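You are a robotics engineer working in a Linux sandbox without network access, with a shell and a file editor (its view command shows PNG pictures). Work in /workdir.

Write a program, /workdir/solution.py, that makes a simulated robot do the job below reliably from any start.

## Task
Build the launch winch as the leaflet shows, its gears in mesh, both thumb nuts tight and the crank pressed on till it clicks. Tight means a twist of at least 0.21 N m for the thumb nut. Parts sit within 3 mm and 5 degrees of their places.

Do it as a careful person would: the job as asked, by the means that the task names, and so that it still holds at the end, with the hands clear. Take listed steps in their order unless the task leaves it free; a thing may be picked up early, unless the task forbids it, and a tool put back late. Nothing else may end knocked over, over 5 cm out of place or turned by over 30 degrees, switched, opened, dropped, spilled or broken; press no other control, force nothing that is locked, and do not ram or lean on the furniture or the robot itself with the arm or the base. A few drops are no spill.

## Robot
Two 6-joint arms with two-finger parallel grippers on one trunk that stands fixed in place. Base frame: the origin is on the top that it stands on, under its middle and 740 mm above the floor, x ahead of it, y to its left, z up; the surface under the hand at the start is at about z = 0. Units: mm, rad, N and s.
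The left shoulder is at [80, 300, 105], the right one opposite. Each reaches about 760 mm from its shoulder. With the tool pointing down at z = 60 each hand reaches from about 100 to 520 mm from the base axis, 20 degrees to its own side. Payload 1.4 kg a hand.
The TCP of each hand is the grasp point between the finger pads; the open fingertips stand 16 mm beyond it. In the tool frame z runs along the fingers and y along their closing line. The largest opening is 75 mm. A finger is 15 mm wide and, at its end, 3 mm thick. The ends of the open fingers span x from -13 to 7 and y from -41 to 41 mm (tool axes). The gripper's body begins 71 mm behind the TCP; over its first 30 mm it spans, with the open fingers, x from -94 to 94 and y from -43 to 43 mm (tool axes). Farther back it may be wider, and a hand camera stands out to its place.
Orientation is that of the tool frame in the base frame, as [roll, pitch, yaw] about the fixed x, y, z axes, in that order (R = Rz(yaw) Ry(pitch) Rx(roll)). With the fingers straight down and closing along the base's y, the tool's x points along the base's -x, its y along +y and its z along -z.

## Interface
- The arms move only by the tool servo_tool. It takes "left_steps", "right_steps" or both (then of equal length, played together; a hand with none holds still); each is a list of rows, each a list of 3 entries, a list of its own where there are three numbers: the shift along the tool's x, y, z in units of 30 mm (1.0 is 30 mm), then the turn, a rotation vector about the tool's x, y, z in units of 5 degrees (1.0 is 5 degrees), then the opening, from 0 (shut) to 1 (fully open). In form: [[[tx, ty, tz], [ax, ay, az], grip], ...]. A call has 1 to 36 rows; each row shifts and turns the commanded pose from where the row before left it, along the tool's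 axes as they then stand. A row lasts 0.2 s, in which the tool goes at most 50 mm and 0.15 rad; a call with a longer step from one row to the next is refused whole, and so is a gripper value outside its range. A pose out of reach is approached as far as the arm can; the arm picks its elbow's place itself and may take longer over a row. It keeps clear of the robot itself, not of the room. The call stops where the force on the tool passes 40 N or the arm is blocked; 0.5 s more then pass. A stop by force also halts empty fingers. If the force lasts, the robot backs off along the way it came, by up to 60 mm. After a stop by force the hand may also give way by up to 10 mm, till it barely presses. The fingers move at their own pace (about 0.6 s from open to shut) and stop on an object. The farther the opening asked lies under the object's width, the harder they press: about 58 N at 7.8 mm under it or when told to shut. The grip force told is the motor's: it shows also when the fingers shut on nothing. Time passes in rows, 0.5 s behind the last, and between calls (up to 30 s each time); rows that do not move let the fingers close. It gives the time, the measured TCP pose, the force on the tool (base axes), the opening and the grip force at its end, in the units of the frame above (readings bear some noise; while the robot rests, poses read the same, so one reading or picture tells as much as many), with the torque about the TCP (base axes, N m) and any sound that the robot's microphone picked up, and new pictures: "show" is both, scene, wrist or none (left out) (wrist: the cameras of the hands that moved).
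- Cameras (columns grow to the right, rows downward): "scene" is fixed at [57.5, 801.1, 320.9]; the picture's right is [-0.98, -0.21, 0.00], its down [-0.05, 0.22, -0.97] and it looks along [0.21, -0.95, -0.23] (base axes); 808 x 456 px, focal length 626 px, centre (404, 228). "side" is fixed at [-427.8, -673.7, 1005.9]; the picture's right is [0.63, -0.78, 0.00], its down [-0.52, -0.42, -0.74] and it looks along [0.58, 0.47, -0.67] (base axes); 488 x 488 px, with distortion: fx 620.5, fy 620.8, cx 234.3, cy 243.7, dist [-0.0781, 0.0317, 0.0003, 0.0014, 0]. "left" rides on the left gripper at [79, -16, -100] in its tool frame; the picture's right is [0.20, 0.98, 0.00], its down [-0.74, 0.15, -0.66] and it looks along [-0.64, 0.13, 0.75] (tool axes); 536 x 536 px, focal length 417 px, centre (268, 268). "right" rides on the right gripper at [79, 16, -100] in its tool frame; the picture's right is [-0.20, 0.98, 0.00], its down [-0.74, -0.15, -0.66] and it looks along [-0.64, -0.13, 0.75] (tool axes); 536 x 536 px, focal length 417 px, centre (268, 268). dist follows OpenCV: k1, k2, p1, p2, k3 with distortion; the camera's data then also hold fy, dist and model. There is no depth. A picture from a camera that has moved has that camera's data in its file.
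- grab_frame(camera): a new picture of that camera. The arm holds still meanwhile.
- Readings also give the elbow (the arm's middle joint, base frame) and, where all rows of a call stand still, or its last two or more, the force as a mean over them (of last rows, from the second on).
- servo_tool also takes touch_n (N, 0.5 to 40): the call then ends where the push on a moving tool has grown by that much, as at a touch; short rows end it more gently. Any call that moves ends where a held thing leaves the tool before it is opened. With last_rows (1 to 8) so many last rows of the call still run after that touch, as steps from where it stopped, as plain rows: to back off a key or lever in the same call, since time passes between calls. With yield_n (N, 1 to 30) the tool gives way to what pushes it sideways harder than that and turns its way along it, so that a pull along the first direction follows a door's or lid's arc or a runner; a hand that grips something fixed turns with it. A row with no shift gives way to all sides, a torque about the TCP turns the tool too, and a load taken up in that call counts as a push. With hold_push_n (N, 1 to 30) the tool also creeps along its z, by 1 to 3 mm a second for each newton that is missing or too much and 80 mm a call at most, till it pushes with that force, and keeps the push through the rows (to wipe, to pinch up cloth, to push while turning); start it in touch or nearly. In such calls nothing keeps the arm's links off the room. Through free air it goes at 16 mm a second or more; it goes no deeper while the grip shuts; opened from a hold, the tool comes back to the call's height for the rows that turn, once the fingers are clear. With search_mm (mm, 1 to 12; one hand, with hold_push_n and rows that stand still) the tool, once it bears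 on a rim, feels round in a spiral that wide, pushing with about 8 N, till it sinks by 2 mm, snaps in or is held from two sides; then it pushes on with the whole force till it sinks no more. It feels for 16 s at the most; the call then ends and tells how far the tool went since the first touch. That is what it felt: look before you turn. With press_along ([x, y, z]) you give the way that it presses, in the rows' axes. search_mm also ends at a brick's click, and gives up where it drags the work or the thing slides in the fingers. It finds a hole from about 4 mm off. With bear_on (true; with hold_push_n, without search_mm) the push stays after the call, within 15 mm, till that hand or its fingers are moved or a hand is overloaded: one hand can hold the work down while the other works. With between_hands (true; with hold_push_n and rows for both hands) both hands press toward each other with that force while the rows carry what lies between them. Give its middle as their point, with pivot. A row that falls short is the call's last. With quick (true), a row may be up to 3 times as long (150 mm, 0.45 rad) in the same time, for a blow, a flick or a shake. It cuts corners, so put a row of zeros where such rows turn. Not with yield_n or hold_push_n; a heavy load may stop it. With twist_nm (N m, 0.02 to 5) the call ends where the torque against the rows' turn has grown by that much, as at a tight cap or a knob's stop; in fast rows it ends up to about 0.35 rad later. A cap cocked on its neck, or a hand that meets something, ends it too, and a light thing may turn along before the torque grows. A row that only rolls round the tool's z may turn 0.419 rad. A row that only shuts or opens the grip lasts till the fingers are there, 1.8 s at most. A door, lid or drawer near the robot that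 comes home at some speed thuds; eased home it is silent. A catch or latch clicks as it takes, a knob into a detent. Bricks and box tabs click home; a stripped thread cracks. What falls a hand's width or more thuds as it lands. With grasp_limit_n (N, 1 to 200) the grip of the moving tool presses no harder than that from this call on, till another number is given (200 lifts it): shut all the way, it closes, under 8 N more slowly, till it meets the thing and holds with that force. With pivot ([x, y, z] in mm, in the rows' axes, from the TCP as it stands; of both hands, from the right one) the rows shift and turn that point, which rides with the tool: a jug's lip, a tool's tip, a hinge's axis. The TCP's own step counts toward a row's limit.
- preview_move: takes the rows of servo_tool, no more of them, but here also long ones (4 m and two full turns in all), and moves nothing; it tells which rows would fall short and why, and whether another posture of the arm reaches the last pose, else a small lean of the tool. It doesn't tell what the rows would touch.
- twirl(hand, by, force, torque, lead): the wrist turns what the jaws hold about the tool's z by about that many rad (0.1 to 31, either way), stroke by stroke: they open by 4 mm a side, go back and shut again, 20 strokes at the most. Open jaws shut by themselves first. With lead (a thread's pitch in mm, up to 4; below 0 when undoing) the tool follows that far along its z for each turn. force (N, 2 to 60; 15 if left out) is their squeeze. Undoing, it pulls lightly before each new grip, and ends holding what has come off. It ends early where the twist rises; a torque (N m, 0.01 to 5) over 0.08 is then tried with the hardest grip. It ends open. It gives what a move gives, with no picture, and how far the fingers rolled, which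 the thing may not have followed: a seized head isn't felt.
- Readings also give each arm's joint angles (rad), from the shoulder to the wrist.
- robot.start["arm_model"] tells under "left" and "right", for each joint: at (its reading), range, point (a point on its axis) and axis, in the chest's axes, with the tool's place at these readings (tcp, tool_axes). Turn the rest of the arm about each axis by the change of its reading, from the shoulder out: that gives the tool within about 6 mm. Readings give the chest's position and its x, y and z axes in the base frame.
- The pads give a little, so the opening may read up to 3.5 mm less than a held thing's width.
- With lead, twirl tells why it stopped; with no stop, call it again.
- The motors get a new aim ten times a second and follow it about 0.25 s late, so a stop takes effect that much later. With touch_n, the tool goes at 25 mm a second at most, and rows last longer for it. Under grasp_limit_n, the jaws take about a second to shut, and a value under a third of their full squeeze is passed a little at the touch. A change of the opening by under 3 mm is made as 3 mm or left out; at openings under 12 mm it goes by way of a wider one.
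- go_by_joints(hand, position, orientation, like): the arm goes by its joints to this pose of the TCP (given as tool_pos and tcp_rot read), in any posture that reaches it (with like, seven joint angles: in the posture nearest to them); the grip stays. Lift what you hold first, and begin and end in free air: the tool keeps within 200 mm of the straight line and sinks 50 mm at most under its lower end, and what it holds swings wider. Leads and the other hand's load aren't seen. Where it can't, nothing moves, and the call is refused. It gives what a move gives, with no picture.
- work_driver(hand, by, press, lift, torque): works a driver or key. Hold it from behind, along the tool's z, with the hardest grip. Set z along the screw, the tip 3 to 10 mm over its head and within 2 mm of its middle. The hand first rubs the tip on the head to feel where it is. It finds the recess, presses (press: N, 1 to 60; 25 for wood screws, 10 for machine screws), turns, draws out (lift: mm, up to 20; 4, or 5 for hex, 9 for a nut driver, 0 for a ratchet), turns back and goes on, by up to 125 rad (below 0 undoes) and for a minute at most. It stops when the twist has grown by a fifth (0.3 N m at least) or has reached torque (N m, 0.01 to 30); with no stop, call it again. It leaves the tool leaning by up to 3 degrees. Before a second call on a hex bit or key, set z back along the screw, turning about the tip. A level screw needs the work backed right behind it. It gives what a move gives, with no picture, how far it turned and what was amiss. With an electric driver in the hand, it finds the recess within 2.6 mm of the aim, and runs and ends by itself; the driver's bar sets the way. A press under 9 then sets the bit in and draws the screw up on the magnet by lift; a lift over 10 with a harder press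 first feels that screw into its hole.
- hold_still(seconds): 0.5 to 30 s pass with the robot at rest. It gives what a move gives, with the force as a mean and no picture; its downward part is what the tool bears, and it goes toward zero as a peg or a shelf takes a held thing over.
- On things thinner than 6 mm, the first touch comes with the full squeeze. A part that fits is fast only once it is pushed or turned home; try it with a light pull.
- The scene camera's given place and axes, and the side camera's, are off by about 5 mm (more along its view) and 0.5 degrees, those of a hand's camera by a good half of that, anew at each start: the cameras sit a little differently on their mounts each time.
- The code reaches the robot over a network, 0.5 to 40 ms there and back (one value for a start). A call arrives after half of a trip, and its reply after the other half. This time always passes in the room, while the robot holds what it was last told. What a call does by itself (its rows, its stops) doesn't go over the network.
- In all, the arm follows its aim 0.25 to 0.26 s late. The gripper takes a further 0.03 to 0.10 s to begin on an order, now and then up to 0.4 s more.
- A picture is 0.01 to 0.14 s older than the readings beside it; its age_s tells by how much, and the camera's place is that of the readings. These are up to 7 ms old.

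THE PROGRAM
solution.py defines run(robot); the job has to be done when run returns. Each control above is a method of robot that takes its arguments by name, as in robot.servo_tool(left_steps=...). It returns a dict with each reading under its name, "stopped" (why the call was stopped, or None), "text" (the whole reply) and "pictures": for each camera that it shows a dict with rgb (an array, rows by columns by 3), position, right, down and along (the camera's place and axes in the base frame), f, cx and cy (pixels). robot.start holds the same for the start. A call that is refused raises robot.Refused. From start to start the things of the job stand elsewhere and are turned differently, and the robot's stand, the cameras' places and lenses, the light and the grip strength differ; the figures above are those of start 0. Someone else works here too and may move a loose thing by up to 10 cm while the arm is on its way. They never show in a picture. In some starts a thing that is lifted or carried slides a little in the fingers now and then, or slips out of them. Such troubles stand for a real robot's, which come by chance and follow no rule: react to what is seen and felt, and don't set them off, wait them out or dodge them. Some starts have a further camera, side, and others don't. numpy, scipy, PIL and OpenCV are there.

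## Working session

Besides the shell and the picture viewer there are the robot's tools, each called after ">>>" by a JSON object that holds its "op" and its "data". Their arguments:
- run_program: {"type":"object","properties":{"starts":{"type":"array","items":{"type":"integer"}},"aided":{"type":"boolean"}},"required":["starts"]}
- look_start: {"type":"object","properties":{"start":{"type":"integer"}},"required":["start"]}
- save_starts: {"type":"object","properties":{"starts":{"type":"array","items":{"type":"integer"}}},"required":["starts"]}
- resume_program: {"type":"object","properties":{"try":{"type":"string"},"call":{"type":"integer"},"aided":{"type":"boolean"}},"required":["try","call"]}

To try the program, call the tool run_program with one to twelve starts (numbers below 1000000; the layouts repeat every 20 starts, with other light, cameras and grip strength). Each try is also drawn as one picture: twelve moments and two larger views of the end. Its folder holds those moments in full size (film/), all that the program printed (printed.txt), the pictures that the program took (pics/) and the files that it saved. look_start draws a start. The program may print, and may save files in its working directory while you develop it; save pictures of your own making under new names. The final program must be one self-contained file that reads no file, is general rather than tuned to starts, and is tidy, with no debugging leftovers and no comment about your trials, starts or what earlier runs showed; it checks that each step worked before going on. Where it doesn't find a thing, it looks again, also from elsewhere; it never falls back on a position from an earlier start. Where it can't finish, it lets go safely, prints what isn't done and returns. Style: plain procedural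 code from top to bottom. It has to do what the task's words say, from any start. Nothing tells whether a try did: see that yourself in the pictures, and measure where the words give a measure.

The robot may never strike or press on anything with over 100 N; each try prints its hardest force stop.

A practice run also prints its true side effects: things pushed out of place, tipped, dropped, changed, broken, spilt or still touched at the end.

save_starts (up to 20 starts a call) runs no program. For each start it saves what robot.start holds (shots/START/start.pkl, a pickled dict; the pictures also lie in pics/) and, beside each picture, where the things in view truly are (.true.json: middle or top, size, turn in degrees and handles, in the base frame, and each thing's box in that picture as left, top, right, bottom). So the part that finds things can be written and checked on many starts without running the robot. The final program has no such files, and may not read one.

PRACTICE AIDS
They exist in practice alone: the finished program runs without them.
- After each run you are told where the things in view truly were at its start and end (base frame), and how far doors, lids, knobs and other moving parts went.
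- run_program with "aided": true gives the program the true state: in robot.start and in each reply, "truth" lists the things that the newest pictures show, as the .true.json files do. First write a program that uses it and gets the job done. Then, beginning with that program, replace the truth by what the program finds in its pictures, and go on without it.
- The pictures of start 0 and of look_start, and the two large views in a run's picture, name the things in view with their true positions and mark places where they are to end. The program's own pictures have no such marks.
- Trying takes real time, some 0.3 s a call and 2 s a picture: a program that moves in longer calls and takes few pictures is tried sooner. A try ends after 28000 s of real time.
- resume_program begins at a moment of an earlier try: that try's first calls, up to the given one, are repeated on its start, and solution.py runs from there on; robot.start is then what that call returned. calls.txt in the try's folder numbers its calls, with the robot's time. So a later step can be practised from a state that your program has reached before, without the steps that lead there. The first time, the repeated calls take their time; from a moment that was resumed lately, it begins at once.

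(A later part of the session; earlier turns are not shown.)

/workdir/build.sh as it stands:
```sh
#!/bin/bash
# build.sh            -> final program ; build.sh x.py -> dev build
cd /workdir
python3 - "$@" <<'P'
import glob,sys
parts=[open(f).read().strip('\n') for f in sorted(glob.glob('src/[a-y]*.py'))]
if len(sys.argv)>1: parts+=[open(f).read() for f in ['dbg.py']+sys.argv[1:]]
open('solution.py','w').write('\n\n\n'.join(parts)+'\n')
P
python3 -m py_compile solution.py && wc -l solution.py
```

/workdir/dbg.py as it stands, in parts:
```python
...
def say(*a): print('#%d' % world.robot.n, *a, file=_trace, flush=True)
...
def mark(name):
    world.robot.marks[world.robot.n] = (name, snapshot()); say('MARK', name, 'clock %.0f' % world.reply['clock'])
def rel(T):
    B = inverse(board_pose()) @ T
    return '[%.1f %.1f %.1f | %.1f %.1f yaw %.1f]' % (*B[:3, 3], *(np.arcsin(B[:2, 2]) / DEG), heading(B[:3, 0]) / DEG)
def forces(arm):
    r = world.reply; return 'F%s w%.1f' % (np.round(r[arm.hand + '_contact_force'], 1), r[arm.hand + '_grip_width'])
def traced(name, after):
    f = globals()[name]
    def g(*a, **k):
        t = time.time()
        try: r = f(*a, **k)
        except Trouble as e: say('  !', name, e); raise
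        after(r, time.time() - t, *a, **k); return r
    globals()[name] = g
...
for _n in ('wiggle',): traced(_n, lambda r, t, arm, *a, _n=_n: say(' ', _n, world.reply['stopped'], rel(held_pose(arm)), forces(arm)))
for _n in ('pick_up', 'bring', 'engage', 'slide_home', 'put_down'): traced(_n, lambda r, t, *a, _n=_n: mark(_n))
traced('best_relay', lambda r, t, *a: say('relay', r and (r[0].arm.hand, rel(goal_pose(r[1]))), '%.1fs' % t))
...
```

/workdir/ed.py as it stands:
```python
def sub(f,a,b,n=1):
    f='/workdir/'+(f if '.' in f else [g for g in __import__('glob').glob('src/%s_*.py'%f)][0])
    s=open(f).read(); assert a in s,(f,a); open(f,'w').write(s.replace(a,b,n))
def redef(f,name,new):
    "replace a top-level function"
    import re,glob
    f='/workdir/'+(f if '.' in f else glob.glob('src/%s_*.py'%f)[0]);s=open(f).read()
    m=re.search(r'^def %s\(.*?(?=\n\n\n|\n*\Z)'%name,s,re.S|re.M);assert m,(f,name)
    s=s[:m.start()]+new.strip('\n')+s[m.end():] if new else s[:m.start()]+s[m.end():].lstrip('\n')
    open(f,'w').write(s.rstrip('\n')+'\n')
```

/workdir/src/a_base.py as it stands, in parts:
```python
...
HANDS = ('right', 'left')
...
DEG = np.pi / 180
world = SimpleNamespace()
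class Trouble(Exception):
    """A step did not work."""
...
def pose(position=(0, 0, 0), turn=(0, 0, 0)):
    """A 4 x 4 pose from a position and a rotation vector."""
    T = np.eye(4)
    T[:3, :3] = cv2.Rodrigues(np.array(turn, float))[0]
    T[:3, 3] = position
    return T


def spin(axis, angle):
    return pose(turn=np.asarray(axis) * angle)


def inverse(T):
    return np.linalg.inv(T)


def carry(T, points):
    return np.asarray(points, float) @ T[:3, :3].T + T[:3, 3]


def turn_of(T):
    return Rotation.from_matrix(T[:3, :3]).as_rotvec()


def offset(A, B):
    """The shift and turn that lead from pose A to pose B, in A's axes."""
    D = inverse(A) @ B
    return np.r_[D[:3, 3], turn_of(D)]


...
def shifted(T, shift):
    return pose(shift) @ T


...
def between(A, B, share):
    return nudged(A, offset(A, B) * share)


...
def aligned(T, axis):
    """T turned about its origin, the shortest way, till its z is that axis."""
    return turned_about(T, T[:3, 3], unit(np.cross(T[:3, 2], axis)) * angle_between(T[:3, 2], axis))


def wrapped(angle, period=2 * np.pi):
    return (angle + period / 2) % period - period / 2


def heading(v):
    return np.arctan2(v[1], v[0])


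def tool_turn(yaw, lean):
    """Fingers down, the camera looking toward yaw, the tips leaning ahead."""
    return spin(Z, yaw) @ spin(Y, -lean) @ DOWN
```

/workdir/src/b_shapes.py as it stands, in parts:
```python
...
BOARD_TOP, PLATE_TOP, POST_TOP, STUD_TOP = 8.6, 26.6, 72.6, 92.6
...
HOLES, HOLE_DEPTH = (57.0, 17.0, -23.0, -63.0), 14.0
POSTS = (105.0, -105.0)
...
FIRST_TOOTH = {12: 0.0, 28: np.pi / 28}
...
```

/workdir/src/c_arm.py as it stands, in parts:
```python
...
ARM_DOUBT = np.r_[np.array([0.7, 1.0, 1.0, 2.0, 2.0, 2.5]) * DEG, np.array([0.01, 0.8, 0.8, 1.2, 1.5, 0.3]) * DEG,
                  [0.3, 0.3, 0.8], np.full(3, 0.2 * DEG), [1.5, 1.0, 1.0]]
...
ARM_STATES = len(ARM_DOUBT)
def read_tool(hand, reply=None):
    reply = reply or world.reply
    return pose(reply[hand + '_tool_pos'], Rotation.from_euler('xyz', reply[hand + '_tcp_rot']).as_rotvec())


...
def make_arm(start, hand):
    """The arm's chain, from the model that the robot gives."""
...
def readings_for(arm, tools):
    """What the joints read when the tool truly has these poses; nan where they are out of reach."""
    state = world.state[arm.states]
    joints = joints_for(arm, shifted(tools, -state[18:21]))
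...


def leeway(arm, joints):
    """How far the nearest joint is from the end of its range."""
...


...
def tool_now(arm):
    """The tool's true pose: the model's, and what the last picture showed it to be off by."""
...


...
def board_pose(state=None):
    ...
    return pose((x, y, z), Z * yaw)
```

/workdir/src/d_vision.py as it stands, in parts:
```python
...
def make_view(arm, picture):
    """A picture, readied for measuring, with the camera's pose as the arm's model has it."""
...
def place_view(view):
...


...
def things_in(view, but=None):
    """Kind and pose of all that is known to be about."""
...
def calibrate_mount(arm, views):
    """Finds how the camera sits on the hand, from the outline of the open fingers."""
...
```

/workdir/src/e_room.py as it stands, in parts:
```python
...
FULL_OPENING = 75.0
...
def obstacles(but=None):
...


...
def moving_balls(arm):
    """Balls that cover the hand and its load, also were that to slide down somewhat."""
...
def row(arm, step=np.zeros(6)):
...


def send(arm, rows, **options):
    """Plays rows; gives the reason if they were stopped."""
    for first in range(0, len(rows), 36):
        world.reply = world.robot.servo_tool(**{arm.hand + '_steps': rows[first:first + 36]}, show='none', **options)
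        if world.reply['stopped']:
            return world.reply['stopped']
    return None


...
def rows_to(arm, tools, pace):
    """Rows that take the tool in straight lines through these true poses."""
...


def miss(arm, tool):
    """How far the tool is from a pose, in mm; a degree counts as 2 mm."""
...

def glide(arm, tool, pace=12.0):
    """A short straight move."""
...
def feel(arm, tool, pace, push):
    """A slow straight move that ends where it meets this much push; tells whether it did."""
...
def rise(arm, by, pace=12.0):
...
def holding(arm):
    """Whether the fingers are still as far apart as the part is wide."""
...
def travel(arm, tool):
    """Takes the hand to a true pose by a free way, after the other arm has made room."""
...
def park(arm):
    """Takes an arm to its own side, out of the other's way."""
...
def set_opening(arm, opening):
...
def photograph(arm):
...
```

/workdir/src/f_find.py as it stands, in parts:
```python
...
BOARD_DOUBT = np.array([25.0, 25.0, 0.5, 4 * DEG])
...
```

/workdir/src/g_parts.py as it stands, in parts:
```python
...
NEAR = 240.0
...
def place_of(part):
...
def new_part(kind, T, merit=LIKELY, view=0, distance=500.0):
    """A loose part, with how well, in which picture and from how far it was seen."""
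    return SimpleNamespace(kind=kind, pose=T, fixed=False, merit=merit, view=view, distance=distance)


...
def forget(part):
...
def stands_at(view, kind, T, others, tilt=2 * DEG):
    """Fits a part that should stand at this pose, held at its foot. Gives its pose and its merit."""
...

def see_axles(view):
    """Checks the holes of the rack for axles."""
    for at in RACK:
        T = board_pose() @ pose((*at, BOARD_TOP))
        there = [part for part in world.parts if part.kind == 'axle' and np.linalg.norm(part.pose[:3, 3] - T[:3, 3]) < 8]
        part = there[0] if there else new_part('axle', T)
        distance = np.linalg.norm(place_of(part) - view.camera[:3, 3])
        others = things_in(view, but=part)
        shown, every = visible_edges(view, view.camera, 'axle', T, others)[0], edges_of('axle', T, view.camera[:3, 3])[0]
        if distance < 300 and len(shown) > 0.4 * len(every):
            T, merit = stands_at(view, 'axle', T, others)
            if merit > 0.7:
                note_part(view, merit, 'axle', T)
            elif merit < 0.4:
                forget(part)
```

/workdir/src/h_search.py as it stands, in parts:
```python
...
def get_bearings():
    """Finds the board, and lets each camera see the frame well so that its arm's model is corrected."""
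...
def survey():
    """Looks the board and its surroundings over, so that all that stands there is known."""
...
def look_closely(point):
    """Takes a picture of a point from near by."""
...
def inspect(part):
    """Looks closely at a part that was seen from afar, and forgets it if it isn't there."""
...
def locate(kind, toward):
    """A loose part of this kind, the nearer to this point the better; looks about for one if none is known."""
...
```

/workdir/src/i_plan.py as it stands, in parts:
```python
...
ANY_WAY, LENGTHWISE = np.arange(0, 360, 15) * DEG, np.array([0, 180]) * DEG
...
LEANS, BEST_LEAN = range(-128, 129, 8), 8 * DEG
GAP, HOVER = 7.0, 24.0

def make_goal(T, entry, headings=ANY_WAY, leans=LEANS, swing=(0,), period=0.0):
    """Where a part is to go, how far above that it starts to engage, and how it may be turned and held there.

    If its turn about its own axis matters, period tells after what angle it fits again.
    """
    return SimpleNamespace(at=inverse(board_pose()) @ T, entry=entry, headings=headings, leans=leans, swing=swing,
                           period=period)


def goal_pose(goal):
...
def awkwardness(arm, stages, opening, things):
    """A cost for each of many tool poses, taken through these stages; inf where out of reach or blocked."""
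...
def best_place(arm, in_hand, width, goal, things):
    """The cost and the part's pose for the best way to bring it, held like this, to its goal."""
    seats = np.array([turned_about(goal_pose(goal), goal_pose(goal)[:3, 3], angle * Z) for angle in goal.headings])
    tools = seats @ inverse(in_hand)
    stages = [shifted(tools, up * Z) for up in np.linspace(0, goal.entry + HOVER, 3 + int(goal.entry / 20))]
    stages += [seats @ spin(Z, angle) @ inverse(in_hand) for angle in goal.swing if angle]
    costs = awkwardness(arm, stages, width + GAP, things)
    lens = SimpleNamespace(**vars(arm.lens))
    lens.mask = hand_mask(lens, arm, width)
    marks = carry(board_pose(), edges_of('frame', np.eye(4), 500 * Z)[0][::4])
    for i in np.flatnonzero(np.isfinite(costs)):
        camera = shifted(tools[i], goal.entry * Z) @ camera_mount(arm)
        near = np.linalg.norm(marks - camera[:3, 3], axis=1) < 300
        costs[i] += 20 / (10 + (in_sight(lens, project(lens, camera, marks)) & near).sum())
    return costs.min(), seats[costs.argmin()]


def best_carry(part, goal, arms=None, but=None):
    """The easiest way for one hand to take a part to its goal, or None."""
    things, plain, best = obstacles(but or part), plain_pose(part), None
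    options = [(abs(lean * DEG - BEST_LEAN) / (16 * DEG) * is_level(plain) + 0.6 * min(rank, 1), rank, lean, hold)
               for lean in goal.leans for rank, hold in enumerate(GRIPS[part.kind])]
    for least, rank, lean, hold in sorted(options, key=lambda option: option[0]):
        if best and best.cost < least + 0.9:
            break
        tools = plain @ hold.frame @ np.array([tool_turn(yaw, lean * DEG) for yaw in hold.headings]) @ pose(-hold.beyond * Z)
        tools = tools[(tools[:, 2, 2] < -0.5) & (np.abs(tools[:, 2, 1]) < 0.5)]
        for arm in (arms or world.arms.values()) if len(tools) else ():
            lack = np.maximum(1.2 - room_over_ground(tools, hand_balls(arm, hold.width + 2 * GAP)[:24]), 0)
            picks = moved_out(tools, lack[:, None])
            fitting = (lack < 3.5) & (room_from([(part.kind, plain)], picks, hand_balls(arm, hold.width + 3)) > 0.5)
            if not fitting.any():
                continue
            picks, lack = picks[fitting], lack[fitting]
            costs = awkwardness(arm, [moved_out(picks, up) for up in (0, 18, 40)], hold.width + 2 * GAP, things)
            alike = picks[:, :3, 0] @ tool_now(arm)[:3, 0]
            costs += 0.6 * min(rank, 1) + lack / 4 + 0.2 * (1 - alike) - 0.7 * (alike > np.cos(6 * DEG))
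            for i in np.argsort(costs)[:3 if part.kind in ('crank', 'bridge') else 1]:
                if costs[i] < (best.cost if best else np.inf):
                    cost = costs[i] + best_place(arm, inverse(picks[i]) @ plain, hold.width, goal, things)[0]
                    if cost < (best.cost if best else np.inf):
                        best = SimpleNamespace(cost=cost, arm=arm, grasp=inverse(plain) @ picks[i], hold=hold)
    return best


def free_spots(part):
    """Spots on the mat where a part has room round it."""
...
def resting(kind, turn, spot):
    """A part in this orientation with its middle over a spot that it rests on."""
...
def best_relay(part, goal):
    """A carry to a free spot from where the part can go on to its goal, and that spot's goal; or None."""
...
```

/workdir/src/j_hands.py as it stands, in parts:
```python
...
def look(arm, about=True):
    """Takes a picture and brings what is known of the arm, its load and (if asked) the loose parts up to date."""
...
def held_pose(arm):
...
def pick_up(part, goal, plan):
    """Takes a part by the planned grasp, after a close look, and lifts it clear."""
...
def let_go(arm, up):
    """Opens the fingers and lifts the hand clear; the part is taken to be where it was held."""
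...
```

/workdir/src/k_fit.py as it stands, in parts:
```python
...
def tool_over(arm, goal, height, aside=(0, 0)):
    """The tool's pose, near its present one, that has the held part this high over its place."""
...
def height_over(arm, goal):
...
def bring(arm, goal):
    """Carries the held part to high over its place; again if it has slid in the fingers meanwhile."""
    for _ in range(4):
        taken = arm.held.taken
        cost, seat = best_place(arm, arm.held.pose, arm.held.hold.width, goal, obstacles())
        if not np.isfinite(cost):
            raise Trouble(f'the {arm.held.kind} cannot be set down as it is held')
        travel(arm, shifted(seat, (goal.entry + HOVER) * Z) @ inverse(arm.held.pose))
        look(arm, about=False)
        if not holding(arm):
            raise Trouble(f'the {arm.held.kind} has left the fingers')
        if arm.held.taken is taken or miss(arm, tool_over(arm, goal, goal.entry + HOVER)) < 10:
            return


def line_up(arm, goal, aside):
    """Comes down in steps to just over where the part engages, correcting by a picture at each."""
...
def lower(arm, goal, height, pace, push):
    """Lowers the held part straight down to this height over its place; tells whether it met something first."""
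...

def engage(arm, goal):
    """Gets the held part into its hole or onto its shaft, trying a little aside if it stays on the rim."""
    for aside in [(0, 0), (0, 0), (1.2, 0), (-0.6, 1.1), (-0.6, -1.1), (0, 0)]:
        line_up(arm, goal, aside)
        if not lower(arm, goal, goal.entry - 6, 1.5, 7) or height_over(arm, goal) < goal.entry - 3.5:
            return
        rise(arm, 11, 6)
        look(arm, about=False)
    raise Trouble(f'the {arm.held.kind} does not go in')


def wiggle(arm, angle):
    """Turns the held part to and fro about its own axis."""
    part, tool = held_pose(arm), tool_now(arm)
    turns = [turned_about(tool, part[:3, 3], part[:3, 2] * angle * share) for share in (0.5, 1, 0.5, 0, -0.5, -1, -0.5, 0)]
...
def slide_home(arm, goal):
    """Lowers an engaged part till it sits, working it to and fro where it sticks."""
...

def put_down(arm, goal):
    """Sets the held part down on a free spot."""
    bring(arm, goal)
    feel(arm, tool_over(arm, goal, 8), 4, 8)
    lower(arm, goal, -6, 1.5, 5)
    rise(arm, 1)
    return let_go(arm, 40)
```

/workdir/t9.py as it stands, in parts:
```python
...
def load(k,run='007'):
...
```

View /workdir/v/a.png

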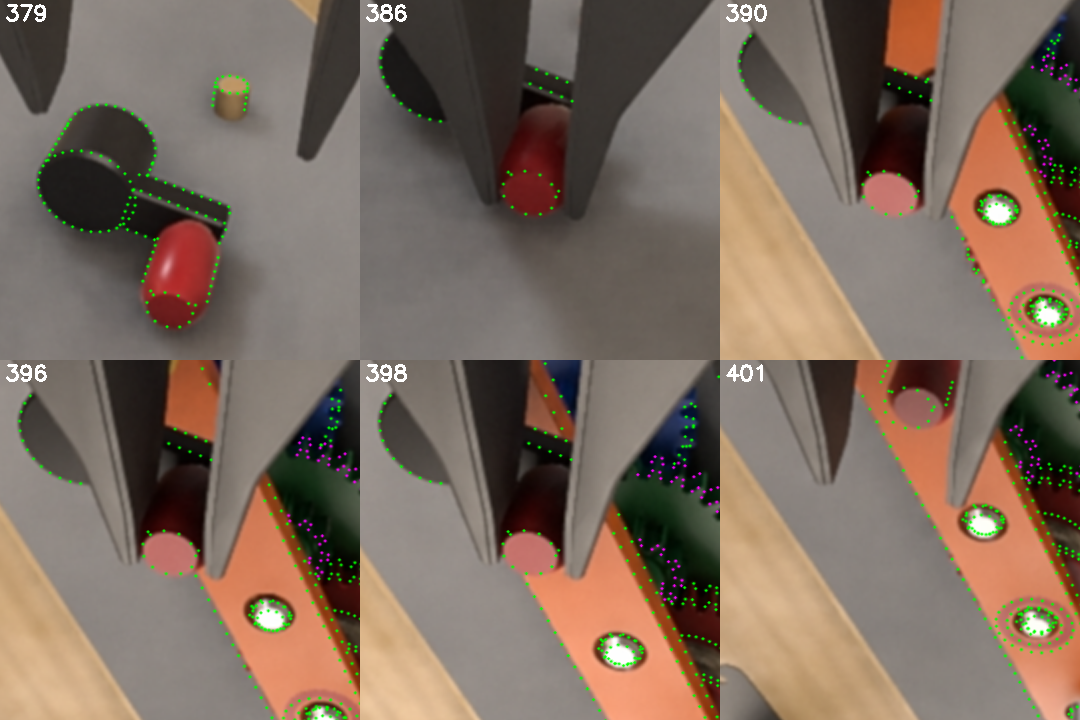

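```bash
cd /workdir && cat > x6.py <<'E'
RESUME=('013_start12',401)
def tq(arm): return 'T%s'%np.round(world.reply[arm.hand+'_wrist_torque'],2)
def tru(n): return [(t['centre'],t['yaw'],t['tilt']) for t in world.reply['truth'] if n in t['name']]
def job():
    crank=world.parts[-1];top=carry(crank.pose,(0,0,17.7));top[:2]=carry(board_pose(),(0,57,0))[:2]
    tools=np.array([pose(top)@tool_turn(y,l*DEG)@pose((-0.7,0,-15)) for y in ANY_WAY for l in (0,8)])
    opts=[]
    for arm in world.arms.values():
        c=awkwardness(arm,[shifted(tools,u*Z) for u in (4,20,40)],0,obstacles());opts.append((c.min()+arm.parked,arm,tools[c.argmin()]))
    c,arm,tool=min(opts,key=lambda o:o[0]);say(c,arm.hand,rel(tool))
    arm.grip=1.0
    travel(arm,shifted(tool,40*Z));v=look(arm,False)
    say(rel(stands_at(v,'crank',crank.pose,things_in(v,but=crank))[0]),tru('crank'))
    set_opening(arm,0)
    for up in (16,6,3): feel(arm,shifted(tool,up*Z),4,8)
    look(arm,False);mark('over')
    for k in range(22):
        st=send(arm,[row(arm,np.r_[inverse(tool)[:3,:3]@(-1.5*Z),0,0,0])]+[row(arm)]*2)
        say(k,st,rel(tool_now(arm)),forces(arm),tq(arm))
        if 'heard' in world.reply['text']: say(world.reply['text']);say(world.reply.keys())
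        if k%3==2: photograph(arm);say(tru('crank'))
        if st or world.reply[arm.hand+'_contact_force'][2]>32: break
    rise(arm,25);set_opening(arm,75);v=look(arm,False)
    say(rel(stands_at(v,'crank',crank.pose,things_in(v,but=crank))[0]),tru('crank'))
E
./build.sh x6.py
```

```text
2053 solution.py
```

>>> {"op": "resume_program", "data": {"try": "013_start12", "call": 401, "aided": true}}

```text
start 12: the program ran to its end; ended at 684 s after 38 calls; force stops 0; side effects: wi crank is still touched; picture: runs/014_start12/film.png
truly, at the start (base frame, mm): steel axle middle [225.0, 190.0, 44.0], turned -90.0 degrees; steel axle middle [225.0, 154.0, 44.0], turned -90.0 degrees; steel axle middle [225.0, 118.0, 44.0], turned -90.0 degrees; pinion shaft middle [128.0, 190.0, 42.0], turned 40.0 degrees; short spacer middle [229.0, -258.0, 14.0], turned 85.0 degrees; tall spacer middle [241.0, -220.0, 18.0], turned 161.0 degrees; double gear middle [456.0, -372.0, 32.0], turned -77.0 degrees; double gear middle [320.0, 214.0, 27.0], turned 56.0 degrees; drum gear middle [300.0, -240.0, 23.0], turned -80.0 degrees; bridge plate middle [408.0, -60.0, 23.0], turned -90.0 degrees; thumb nut middle [452.0, -5.0, 16.0], turned -180.0 degrees; thumb nut middle [292.0, -351.0, 16.0], turned 127.0 degrees; winch crank middle [370.0, 97.0, 19.0], turned -34.0 degrees; duster middle [281.0, 464.0, 18.0], its own corners [[375.0, 516.0, 5.0], [372.0, 429.0, 10.0], [190.0, 457.0, 1.0], [243.0, 550.0, 1.0]], 25% lying open; winch frame middle [285.0, -60.0, 51.0], turned -90.0 degrees; winch board middle [320.0, -60.0, 11.0], turned -90.0 degrees
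truly, at the end (base frame, mm): steel axle middle [286.0, -123.0, 49.0], turned -61.0 degrees; steel axle middle [286.0, -83.0, 49.0], turned -106.0 degrees; steel axle middle [286.0, -43.0, 49.0], turned -77.0 degrees; pinion shaft middle [287.0, -4.0, 56.0], turned 86.0 degrees; double gear middle [287.0, -43.0, 50.0], turned -99.0 degrees; double gear middle [286.0, -83.0, 55.0], turned -24.0 degrees; drum gear middle [286.0, -123.0, 59.0], turned 36.0 degrees; bridge plate middle [288.0, -61.0, 78.0], turned -90.0 degrees; thumb nut middle [452.0, -5.0, 16.0], turned 180.0 degrees; thumb nut middle [292.0, -351.0, 16.0], turned 127.0 degrees; winch crank middle [299.0, -8.0, 103.0], turned -17.0 degrees; winch frame middle [286.0, -60.0, 52.0], turned -90.0 degrees; winch board middle [320.0, -60.0, 11.0], turned -90.0 degrees; teal t-shirt middle [293.0, -561.0, 32.0], its own corners (two of the hem, then the upper outer ends) [[214.0, -565.0, 1.0], [286.0, -557.0, 1.0], [342.0, -659.0, 1.0], [238.0, -484.0, 1.0]], the middle of its top edge [377.0, -583.0, 5.0], 21% lying open; winch leaflet middle [601.0, -62.0, 133.0], turned -90.0 degrees
real 120 calls 439 clock 684
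```

```bash
cd /workdir && cat runs/014_start12/trace.txt | cut -c1-400
```

```text
#401 2.4791558074989606 left [0.0 58.4 118.3 | -0.2 -8.0 yaw 88.7]
#402 follow l [0.0 58.4 158.3 | -0.2 -8.0 yaw 88.7] miss 2.8 F[0.1 0.3 0.1] w74.5
#403 look l pic 143 reg slip [-0.14 -0.38 -0.34] tool [-0.9 56.2 160.3 | -0.2 -8.0 yaw 89.2] 1.3s
#403 [-0.2 56.7 84.5 | -0.6 1.6 yaw -41.9] [([292.0, -10.0, 104.0], -42.0, 0)]
#404   opening 0 F[ 0.1 -0.7  0.4] w0.0
#405   feel 4 8  err [-0.52  2.26 -2.07] 1.3deg  F[ 1.7 -1.6  1. ] w0.0
#406   feel 4 8  err [ 0.33 -0.09 -0.06] 0.3deg  F[ 0.6 -1.4  0.5] w0.0
#407   feel 4 8  err [-0.01  0.53 -0.26] 0.2deg  F[ 1.9 -2.2  1.5] w0.0
#408 look l pic 144 reg slip [-0.42 -0.95  0.13] tool [-0.4 58.6 120.7 | -0.2 -8.0 yaw 88.4] 1.4s
#408 MARK over clock 651
#409 0 None [-0.5 57.7 120.0 | -0.0 -8.2 yaw 88.3] F[ 1.6 -2.7  1.5] w0.0 T[ 0.02  0.03 -0.02]
#410 1 None [-0.9 57.5 118.7 | -0.1 -8.1 yaw 88.3] F[ 1.9 -1.1  0.6] w0.0 T[ 0.01  0.02 -0.02]
#411 2 None [-1.4 58.0 118.2 | -0.1 -8.1 yaw 88.3] F[ 1.4 -2.1  4.6] w0.0 T[0.04 0.05 0.  ]
#412 [([291.0, -9.0, 104.0], -42.0, 1)]
#413 3 None [-1.3 59.1 118.0 | -0.1 -8.0 yaw 88.4] F[ 1.4 -1.1  5.4] w0.0 T[0.02 0.05 0.01]
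#414 4 None [-1.3 59.7 117.3 | -0.0 -7.9 yaw 88.4] F[ 0.5 -1.2  6.7] w0.0 T[ 0.02 -0.03  0.02]
#415 5 None [-1.3 59.7 116.9 | 0.0 -8.0 yaw 88.3] F[ 1.  -1.   9.4] w0.0 T[0.06 0.05 0.04]
#416 [([292.0, -8.0, 104.0], -42.0, 1)]
#417 6 None [-0.7 59.9 116.6 | 0.2 -8.1 yaw 88.3] F[ 0.9 -0.6 12.2] w0.0 T[ 0.09  0.04 -0.01]
#418 7 None [-0.2 60.2 116.2 | 0.4 -8.1 yaw 88.3] F[-0.4 -1.8 14. ] w0.0 T[0.1  0.   0.02]
#419 8 None [-0.0 61.0 115.5 | 0.4 -8.1 yaw 88.4] F[ 0.3 -0.4 15.2] w0.0 T[0.1  0.03 0.03]
#420 [([292.0, -7.0, 103.0], -42.0, 3)]
#421    HEARD heard: snap
#421 9 None [0.4 60.6 114.6 | 0.7 -8.1 yaw 88.4] F[-0.7  0.  17.6] w0.0 T[0.15 0.   0.  ]
#421 clock: 664.8
left_tool_pos: [282.6, -2.7, 117.4]
left_tcp_rot: [3.129, 0.178, 1.538]
left_contact_force: [-0.7, 0.0, 17.6]
left_mean force: [-0.9, -0.32, 16.52]
left_wrist_torque: [0.15, 0.0, 0.0]
left_grip_width: 0.0
left_grasp_force: 39.2
left_joint angles: [0.963, 0.398, 0.0, 1.36, 1.234, 1.473, -0.632]
left_elbow: [130.0, 199.9, 348.0]
right_tool_pos: [209.8, -490.2, 187.2]
right_tcp_rot: [-3.128, 0.162, 2.227]
right_contact_force: [0.2, 0.3, 0.2]
right_mean force: [-0.35, 0.12, -0.11]
right_wrist_torque: [0.01, -0.02, 0.02]
right_grip_width: 32.9
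right_grasp_force: 0.1
right_joint angles: [-0.895, -0.066, 0.0, 1.625, 1.421, 1.588, 0.019]
right_elbow: [62.2, -301.8, 367.9]
left joints allow a turn about the tool's z of: [1.396, -2.793]
chest position: [-0.0, -0.2, 105.0]
chest axes: [[1.0, 0.0, 0.0002], [0.0, 1.0, 0.0], [-0.0002, 0.0, 1.0]]
heard: snap
#421 dict_keys(['stopped', 'text', 'clock', 'left_tool_pos', 'left_tcp_rot', 'left_contact_force', 'left_mean force', 'left_wrist_torque', 'left_grip_width', 'left_grasp_force', 'left_joint angles', 'left_elbow', 'right_tool_pos', 'right_tcp_rot', 'right_contact_force', 'right_mean force', 'right_wrist_torque', 'right_grip_width', 'right_grasp_force', 'right_joint angles', 'right_elbow', "left joi
#422 10 None [0.2 60.2 114.4 | 0.7 -8.3 yaw 88.3] F[ 0.4 -0.2 18.2] w0.0 T[ 0.12  0.04 -0.01]
#423 11 None [0.1 60.2 114.0 | 0.8 -8.4 yaw 88.3] F[-0.3  0.6 21.4] w0.0 T[0.11 0.04 0.02]
#424 [([293.0, -8.0, 102.0], -42.0, 2)]
#425 12 None [0.2 60.7 113.4 | 0.9 -8.3 yaw 88.3] F[-1.3 -0.9 24. ] w0.0 T[0.11 0.04 0.01]
#426 13 None [-0.1 61.0 112.6 | 0.9 -8.3 yaw 88.3] F[-1.3  0.5 24.4] w0.0 T[0.14 0.01 0.01]
#427 14 None [-0.3 61.4 112.3 | 1.1 -8.3 yaw 88.3] F[-0.8 -0.1 25. ] w0.0 T[ 0.15  0.03 -0.03]
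#428 [([294.0, -8.0, 102.0], -42.0, 2)]
#429 15 None [-0.3 61.3 111.3 | 1.2 -8.2 yaw 88.2] F[-2.2  1.  25.7] w0.0 T[ 0.14  0.02 -0.04]
#430 16 None [-0.2 61.6 110.3 | 1.2 -8.3 yaw 88.2] F[-1.1  0.  26.6] w0.0 T[ 0.15  0.04 -0.03]
#431 17 None [-0.0 62.0 108.4 | 1.2 -8.3 yaw 88.3] F[-1.3  0.8 28.1] w0.0 T[0.14 0.02 0.02]
#432 [([294.0, -8.0, 102.0], -42.0, 2)]
#433 18 None [0.0 61.8 107.9 | 1.3 -8.2 yaw 88.2] F[-2.2  1.1 27.6] w0.0 T[0.12 0.   0.  ]
#434 19 None [0.1 62.0 107.6 | 1.4 -8.2 yaw 88.2] F[-2.3 -0.6 30.8] w0.0 T[ 0.16  0.02 -0.02]
#435 20 None [-0.1 62.0 107.4 | 1.6 -8.2 yaw 88.1] F[-2.1 -0.5 34.6] w0.0 T[ 0.2   0.01 -0.01]
#436 [([294.0, -8.0, 102.0], -42.0, 2)]
#437   glide err [  1.5   -5.87 -15.7 ] 0.9deg  F[-1.5  2.4 -0.8] w0.0
#438   opening 75 F[-6.7  1.2  4.6] w74.2
#439 look l pic 152 NOREG slip [-0.41 -0.95  0.16] tool [-16.6 61.2 119.7 | -3.8 -7.6 yaw 88.8] 3.4s
#439 [-0.4 55.8 85.8 | -1.0 1.2 yaw -44.1] [([299.0, -8.0, 103.0], -17.0, 4)]
```

```bash
cd /workdir && export OMP_NUM_THREADS=1 && python3 vw.py 014_start12 408,416,420,424,432,436 360
```

```text
408 True []
416 True [('crank', np.float64(0.69), '[26.1 -40.2 26.8 | 0.0 -0.0 yaw 45.5]')]
420 True []
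424 True [('crank', np.float64(0.74), '[28.5 -38.7 26.7 | 0.0 -0.0 yaw 45.8]')]
432 False []
436 False []
```

View /workdir/v/a.png

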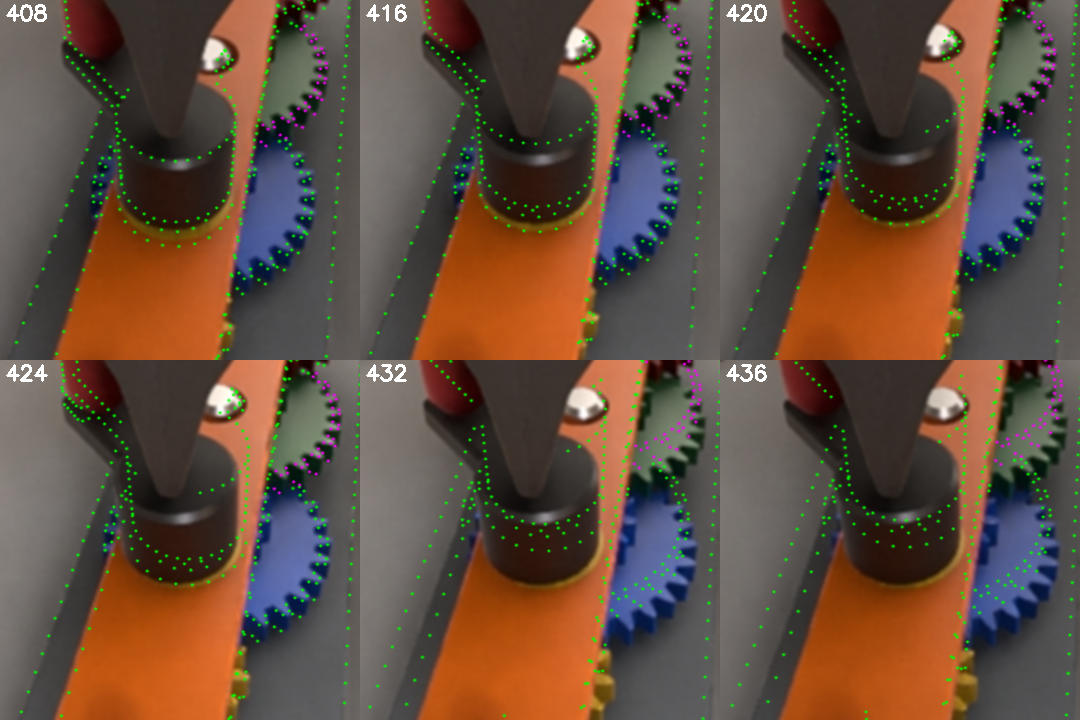

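```bash
cd /workdir && export OMP_NUM_THREADS=1
python3 - <<'P'
import pickle,glob,collections
_,log,_=pickle.load(open('runs/014_start12/log.pkl','rb'))
e=[e for e in log if e['n']==421][0];print(list(e['reply'])[-8:],e['reply'].get('heard'))
for f in glob.glob('runs/*/log.pkl'):
    try:L=pickle.load(open(f,'rb'))[1]
    except Exception as x: continue
    print(f,[(e['n'],e['reply'].get('heard')) for e in L if isinstance(e,dict) and e['reply'].get('heard')], collections.Counter(e['reply']['stopped'][:170] for e in L if isinstance(e,dict) and e['reply'].get('stopped') and 'changed by' not in e['reply']['stopped']))
_,log,_=pickle.load(open('runs/012_start12/log.pkl','rb'))
print([e['reply']['stopped'] for e in log if e['reply']['stopped']])
P
du -sh runs; df -h /workdir | tail -1
```

```text
['right_joint angles', 'right_elbow', "left joints allow a turn about the tool's z of", 'chest position', 'chest axes', 'heard', 'truth', 'pictures'] snap
runs/013_start12/log.pkl [] Counter()
runs/008_start6/log.pkl [(116, 'thud')] Counter({'stopped in row 14 (left hand): the held thing left the tool; the commanded pose is now the measured one': 1})
runs/007_start16/log.pkl [] Counter()
runs/008_start0/log.pkl [] Counter()
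runs/004_start12/log.pkl [] Counter()
runs/007_start10/log.pkl [] Counter()
runs/003_start0/log.pkl [] Counter()
runs/009_start1/log.pkl [] Counter({'stopped in row 6 (right hand): the held thing left the tool; the commanded pose is now the measured one': 1})
runs/009_start0/log.pkl [] Counter()
runs/008_start1/log.pkl [] Counter()
runs/007_start2/log.pkl [] Counter()
runs/012_start12/log.pkl [] Counter({'stopped in row 22 (left hand): the torque grew by the amount asked; the commanded pose is now the measured one': 1})
runs/007_start15/log.pkl [] Counter()
runs/007_start6/log.pkl [] Counter()
runs/014_start12/log.pkl [(421, 'snap')] Counter()
runs/010_start12/log.pkl [] Counter({'the grip shut on nothing': 1})
runs/004_start0/log.pkl [] Counter()
runs/007_start11/log.pkl [] Counter()
runs/011_start12/log.pkl [] Counter()
runs/005_start0/log.pkl [] Counter()
runs/009_start12/log.pkl [] Counter()
["stopped in row 7 (left hand): the force on the tool changed by as much as was asked; the commanded pose now lies on the row's line, as far along as the tool got", 'stopped in row 22 (left hand): the torque grew by the amount asked; the commanded pose is now the measured one']
1.6G	runs
/dev/vda        252G  4.4G   77G   6% /
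```

```bash
cd /workdir && export OMP_NUM_THREADS=1 && cat > src/l_fasten.py <<'E'
# ---------------------------------------------------------------- the nuts and the crank

PITCH, NUT_WIDTH, THREAD = 1.25, 27.0, 8.0
TWIST = 0.42
HUB_TOP, SNAP = 17.7, 2.0


def round_nut(seat, height, yaws):
    """The tool's poses for holding a nut that is this high over its seat."""
    return np.array([pose(seat + (height + 18.5) * Z) @ tool_turn(yaw, 0) for yaw in np.atleast_1d(yaws)])


def best_sweep(nut, seat):
    """The arm that can turn farthest round a nut, and its headings from a stroke's start to its end."""
    yaws, sweeps = np.arange(720, 0, -7.5) * DEG, []
    for arm in world.arms.values():
        stages = [round_nut(seat, height, yaws) for height in (0, 12, 30)]
        costs = awkwardness(arm, stages, NUT_WIDTH + 2 * GAP, obstacles(but=nut))
        for count in (21, 17, 13, 9):
            worst = np.lib.stride_tricks.sliding_window_view(costs, count).max(1)
            sweeps.append((worst.min() - count / 3 + arm.parked, arm, yaws[worst.argmin():][:count]))
    cost, arm, yaws = min(sweeps, key=lambda sweep: sweep[0])
    if not np.isfinite(cost):
        raise Trouble('the nut is out of reach')
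    return arm, yaws


def twist_felt(arm):
    return world.reply[arm.hand + '_wrist_torque'][2]


def grip_nut(arm, tool, opening):
    """Brings the open fingers round the nut and closes them."""
    for _ in range(3):
        if miss(arm, tool) > 2:
            glide(arm, tool, 6)
    if abs(set_opening(arm, opening) - NUT_WIDTH + 1.5) > 3:
        raise Trouble('the nut is not between the fingers')


def tighten(arm, free):
    """Turns the gripped nut on, a little at a time, till the twist beyond the free one is enough; tells whether it is."""
    twists = []
    for _ in range(22):
        send(arm, [row(arm, np.r_[0, 0, 0, 0, 0, 2.5 * DEG]), row(arm), row(arm)])
        twists.append(twist_felt(arm) - free)
        if len(twists) > 2 and np.mean(twists[-2:]) > TWIST:
            return True
    return np.mean(twists[-5:]) > 0.7 * TWIST


def screw_down(nut):
    """Turns a nut down its stud, stroke by stroke, and tightens it."""
    seat = carry(board_pose(), (0, nut.step.y, nut.step.seat - THREAD))
    arm, yaws = best_sweep(nut, seat)
    height, free, seated = nut.pose[2, 3] - seat[2], [0.04], False
    arm.grip = (NUT_WIDTH + 2 * GAP) / FULL_OPENING
    travel(arm, round_nut(seat, height + 24, yaws[0])[0])
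    look(arm, about=False)
    if feel(arm, round_nut(seat, height + 8, yaws[0])[0], 4, 8) or feel(arm, round_nut(seat, height, yaws[0])[0], 3, 8):
        raise Trouble('the fingers met something over the nut')
    for stroke in range(round(2.5 * THREAD / PITCH * 2 * np.pi / np.ptp(yaws))):
        if stroke % 4 == 0 or seated:
            if not check_place(look(arm, about=False), nut, 4.0):
                raise Trouble('the nut is not to be seen on its stud')
            seat = carry(board_pose(), (0, nut.step.y, nut.step.seat - THREAD))
            height = (height + nut.pose[2, 3] - seat[2]) / 2
        seated &= height < 2
        grip_nut(arm, round_nut(seat, height, yaws[0])[0], 0 if seated else NUT_WIDTH - 3.5)
        before, tight = tool_now(arm), seated and tighten(arm, np.median(free))
        if not seated:
            seated = bool(send(arm, rows_to(arm, round_nut(seat, height - 0.3, yaws[1:]), 12), twist_nm=0.16))
            free += [] if seated else [twist_felt(arm)]
        turned = offset(before, tool_now(arm))[5]
        height = max(height - turned * PITCH / (2 * np.pi), 0)
        nut.pose[2, 3] = seat[2] + height
        set_opening(arm, NUT_WIDTH + 2 * GAP)
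        if tight:
            return rise(arm, 30)
        back = yaws[yaws > yaws[0] - max(turned, 0.01)][::-1]
        send(arm, rows_to(arm, round_nut(seat, height, back), 12) + [row(arm)])
    raise Trouble('the nut does not get tight')


def press_home(crank):
    """Presses on the crank's hub with shut fingers till it clicks."""
    top = carry(board_pose(), (0, crank.step.y, crank.step.seat + HUB_TOP))
    tools = np.array([pose(top) @ tool_turn(yaw, lean * DEG) @ pose((-0.7, 0, -15)) for yaw in ANY_WAY for lean in (0, 8)])
    options = [(cost + arm.parked + abs(tool[2, 0]) * 5, arm, tool) for arm in world.arms.values() for cost, tool
               in zip(awkwardness(arm, [shifted(tools, up * Z) for up in (4, 20, 40)], 0, obstacles()), tools)]
    cost, arm, tool = min(options, key=lambda option: option[0])
    if not np.isfinite(cost):
        raise Trouble('the crank is out of reach')
    travel(arm, shifted(tool, 40 * Z))
    set_opening(arm, 0)
    for push in (24, 33):
        for up in (18, 8, 4):
            look(arm, about=False)
            feel(arm, shifted(tool, up * Z), 4, 8)
        feel(arm, shifted(tool_now(arm), -36 * Z), 1.5, push)
        rise(arm, shifted(tool, 36 * Z)[2, 3] - tool_now(arm)[2, 3], 8)
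        if 'snap' in world.sounds or 'click' in world.sounds:
            crank.pose[2, 3] = top[2] - HUB_TOP - SNAP
            return
    raise Trouble('the crank does not click')
E
cat > src/m_job.py <<'E'
# ---------------------------------------------------------------- the job

SHAFT_FOOT = PLATE_TOP - HOLE_DEPTH
AXLE_TOP, PINION_TOP, BRIDGE_TOP = SHAFT_FOOT + 70, SHAFT_FOOT + 84, POST_TOP + 8
ATTEMPTS = 8


def make_step(kind, y, seat, mouth, driver=None, fasten=None):
    """A part, its place along the frame, and its foot's height where it comes to rest and where it engages."""
    return SimpleNamespace(kind=kind, y=y, seat=seat, mouth=mouth, driver=driver, fasten=fasten)


STEPS = [*[make_step('axle', y, SHAFT_FOOT, PLATE_TOP) for y in HOLES[1:]],
         make_step('pinion', HOLES[0], SHAFT_FOOT, PLATE_TOP),
         make_step('short spacer', HOLES[2], PLATE_TOP, AXLE_TOP),
         make_step('tall spacer', HOLES[3], PLATE_TOP, AXLE_TOP),
         make_step('blue gear', HOLES[1], PLATE_TOP, AXLE_TOP, driver='pinion'),
         make_step('green gear', HOLES[2], PLATE_TOP + 9, AXLE_TOP, driver='blue gear'),
         make_step('drum', HOLES[3], PLATE_TOP + 18, AXLE_TOP, driver='green gear'),
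         make_step('bridge', 0, POST_TOP, PINION_TOP),
         *[make_step('nut', y, BRIDGE_TOP + THREAD, STUD_TOP, fasten=screw_down) for y in POSTS],
         make_step('crank', HOLES[0], BRIDGE_TOP + 2 + SNAP, PINION_TOP, fasten=press_home)]


def goal_of(step):
    """A step's goal; a gear is to come with its gaps facing its driver's teeth."""
    goal = make_goal(board_pose() @ pose((0, step.y, step.seat)), step.mouth - step.seat)
    if step.driver:
        driver = next(part for part in world.parts if part.fixed and part.kind == step.driver)
        phase = wrapped(heading((inverse(board_pose()) @ driver.pose)[:3, 0]) + FIRST_TOOTH[12] + np.pi / 2, 2 * np.pi / 12)
        goal.at = goal.at @ spin(Z, np.pi / 2 - phase * 12 / 28 - FIRST_TOOTH[28] - np.pi / 28)
        goal.period = 2 * np.pi / 28
    elif step.kind == 'bridge':
        goal.headings, goal.period = (0,), 2 * np.pi
    return goal


def fetch(kind, goal):
    """Takes a part of this kind so that it can go to its goal, by way of a free spot if need be. Gives the arm."""
    for _ in range(4):
        part = locate(kind, goal_pose(goal)[:3, 3])
        plan = best_carry(part, goal)
        if plan:
            pick_up(part, goal, plan)
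            return plan.arm
        if part.distance > NEAR:
            inspect(part)
            continue
        relay = best_relay(part, goal)
        if not relay:
            raise Trouble(f'the {kind} cannot be taken as it lies')
        plan, stop = relay
        pick_up(part, stop, plan)
        put_down(plan.arm, stop)
        look(plan.arm)
    raise Trouble(f'the {kind} cannot be brought within reach')


def set_in(step):
    """Fetches a step's part, fits it, and sees that it stays there."""
    goal = goal_of(step)
    arm = fetch(step.kind, goal)
    bring(arm, goal)
    engage(arm, goal)
    slide_home(arm, goal)
    part = let_go(arm, 24 + goal.entry / 4)
    part.pose = aligned(part.pose, Z)
    part.pose[:3, 3] = goal_pose(goal)[:3, 3]
    part.fixed, part.step = True, step
    if not check_place(look(arm, about=False), part) and not any(check_place(look_closely(place_of(part)), part) for _ in range(2)):
        forget(part)
        world.missed = place_of(part)
        raise Trouble(f'the {step.kind} has not stayed in its place')


def do_step(step):
    """Does one step of the leaflet, trying again after a mishap."""
    for attempts_left in reversed(range(ATTEMPTS)):
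        try:
            if not any(part.step is step for part in world.parts):
                set_in(step)
            if step.fasten:
                step.fasten(next(part for part in world.parts if part.step is step))
            return
        except Trouble as trouble:
            print(f'{step.kind}: {trouble}')
            recover()
            if not attempts_left:
                raise


def recover():
    """After a mishap: notes a part that was lost, lifts the hands clear and sets down what they still hold."""
    for arm in world.arms.values():
        if arm.held and not holding(arm):
            world.missed, arm.held = held_pose(arm)[:3, 3], None
        if not arm.held and world.reply[arm.hand + '_grasp_force'] > 5:
            set_opening(arm, world.reply[arm.hand + '_grip_width'] + GAP)
        lowest = carry(tool_now(arm), moving_balls(arm)[:, :3])[:, 2].min()
        if not arm.parked and lowest < PINION_TOP + 10:
            lift_out(arm, PINION_TOP + 10 - lowest)
        if arm.held:
            set_aside(arm)


def begin(robot):
    """Sets up what is known of the arms and their cameras."""
    start = robot.start
    world.robot, world.reply, world.parts, world.pictures, world.sounds = robot, start, [], 0, ''
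    world.board_found, world.missed, world.chance = False, None, np.random.default_rng(0)
    world.state = np.zeros(2 * ARM_STATES + 4)
    world.doubt = np.diag(np.r_[ARM_DOUBT, ARM_DOUBT, BOARD_DOUBT] ** 2)
    world.arms = {hand: make_arm(start, hand) for hand in HANDS}
    world.farthest = max(read_tool(hand)[0, 3] for hand in HANDS) + 40
    for arm in world.arms.values():
        view = make_view(arm, start['pictures'][arm.hand])
        calibrate_mount(arm, [view])
        place_view(view)
        arm.lens = SimpleNamespace(size=view.size, focal=view.focal, centre=view.centre, mask=view.mask)
E
python3 - <<'P'
from ed import *
sub('e','''        if world.reply['stopped']:
''','''        world.sounds += world.reply.get('heard') or ''
        if world.reply['stopped']:
''')
sub('l','''    travel(arm, shifted(tool, 40 * Z))
''','''    world.sounds = ''
    travel(arm, shifted(tool, 40 * Z))
''')
sub('g',"fixed=False, merit=merit","fixed=False, step=None, merit=merit")
sub('g','''def see_axles(view):''','''def check_place(view, part, within=2.5):
    """Whether a fitted part shows in its place, at most so much higher or lower; if so, its pose is updated."""
    T, merit = stands_at(view, part.kind, part.pose, things_in(view, but=part))
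    good = merit > 0.55 and abs(T[2, 3] - part.pose[2, 3]) < within
    if good:
        part.pose, part.merit = T, merit
    return good


def see_axles(view):''')
redef('k','engage','''
def engage(arm, goal):
    """Gets the held part into its hole or onto its shaft, trying a little aside if it stays on the rim."""
    depth = min(6.0, goal.entry)
    for aside in [(0, 0), (0, 0), (1.2, 0), (-0.6, 1.1), (-0.6, -1.1), (0, 0)]:
        line_up(arm, goal, aside)
        lower(arm, goal, goal.entry - depth - 1, 1.5, 6)
        look(arm, about=False)
        if height_over(arm, goal) < goal.entry - 0.58 * depth:
            return
        rise(arm, 11, 6)
        look(arm, about=False)
    raise Trouble(f'the {arm.held.kind} does not go in')
''')
redef('k','put_down','''
def put_down(arm, goal):
    """Sets the held part down on a free spot."""
    bring(arm, goal)
    if not lower(arm, goal, 8, 4, 8):
        lower(arm, goal, -6, 1.5, 5)
    rise(arm, 1)
    return let_go(arm, 40)


def set_aside(arm):
    """Sets the held part down on the mat, as nearly upright as the grip allows."""
    held = new_part(arm.held.kind, held_pose(arm))
    spots = sorted(free_spots(held), key=lambda spot: np.linalg.norm(spot - place_of(held))
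                   + 2 * abs(np.linalg.norm((spot - arm.points[0])[:2]) - 300))
    upright = aligned(held.pose, Z)
    for share in (0, 0.25, 0.5, 0.75, 1):
        turn = pose(turn=turn_of(between(upright, aligned(tool_now(arm), -Z) @ arm.held.pose, share)))
        for spot in spots[:24:4]:
            goal = make_goal(resting(held.kind, turn, spot), 0)
            if np.isfinite(best_place(arm, arm.held.pose, arm.held.hold.width, goal, obstacles())[0]):
                world.missed = spot
                return put_down(arm, goal)
    raise Trouble(f'there is no room to set the {held.kind} down')


def lift_out(arm, by):
    """Lifts the hand straight up, as far as it reaches and nothing holds it back."""
    for _ in range(int(by / 15) + 1):
        tool = shifted(tool_now(arm), 15 * Z)
        if leeway(arm, readings_for(arm, tool)[0]) < 0.02 or send(arm, rows_to(arm, [tool], 5), touch_n=20):
            return
''')
sub('k','''        if arm.held.taken is taken or miss(arm, tool_over(arm, goal, goal.entry + HOVER)) < 10:
''','''        if arm.held.taken is taken:
''')
sub('i',"leans=LEANS, swing=(0,), period=0.0","period=0.0")
sub('i',"""headings=headings, leans=leans, swing=swing,
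                           period=period)""","headings=headings, period=period)")
sub('i',"how it may be turned and held there","how it may be turned there")
sub('i',"""    stages += [seats @ spin(Z, angle) @ inverse(in_hand) for angle in goal.swing if angle]
""","")
sub('i',"for lean in goal.leans for","for lean in LEANS for")
P
cat > x3.py <<'E'
LAST = 13
traced('check_place', lambda r, t, view, part, *a: say('check', part.kind, r, '%.2f' % part.merit, rel(part.pose)))
traced('tighten', lambda r, t, arm, free: say('tighten', r, free, twist_felt(arm)))
traced('grip_nut', lambda r, t, arm, *a: say('  grip_nut', rel(tool_now(arm)), twist_felt(arm)))
traced('set_in', lambda r, t, step: mark('set_in'))
traced('recover', lambda r, t: mark('recovered'))
def job():
    if not hasattr(world, 'done'):
        get_bearings(); survey(); world.done = 0; mark('survey')
        for p in world.parts: say(p.kind, round(p.merit, 2), rel(p.pose))
    for p in world.parts:
        if p.step: p.step = next(s for s in STEPS if (s.kind, s.y) == (p.step.kind, p.step.y))
    for step in STEPS[world.done:LAST]:
        say('=== STEP', step.kind, step.y)
        do_step(step)
        world.done += 1; mark('done')
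    for arm in world.arms.values(): park(arm)
    print('ALL DONE')
E
sed -i 's/^ATTEMPTS = 8/ATTEMPTS = 4/' src/m_job.py; ./build.sh x3.py
```

```text
2188 solution.py
```

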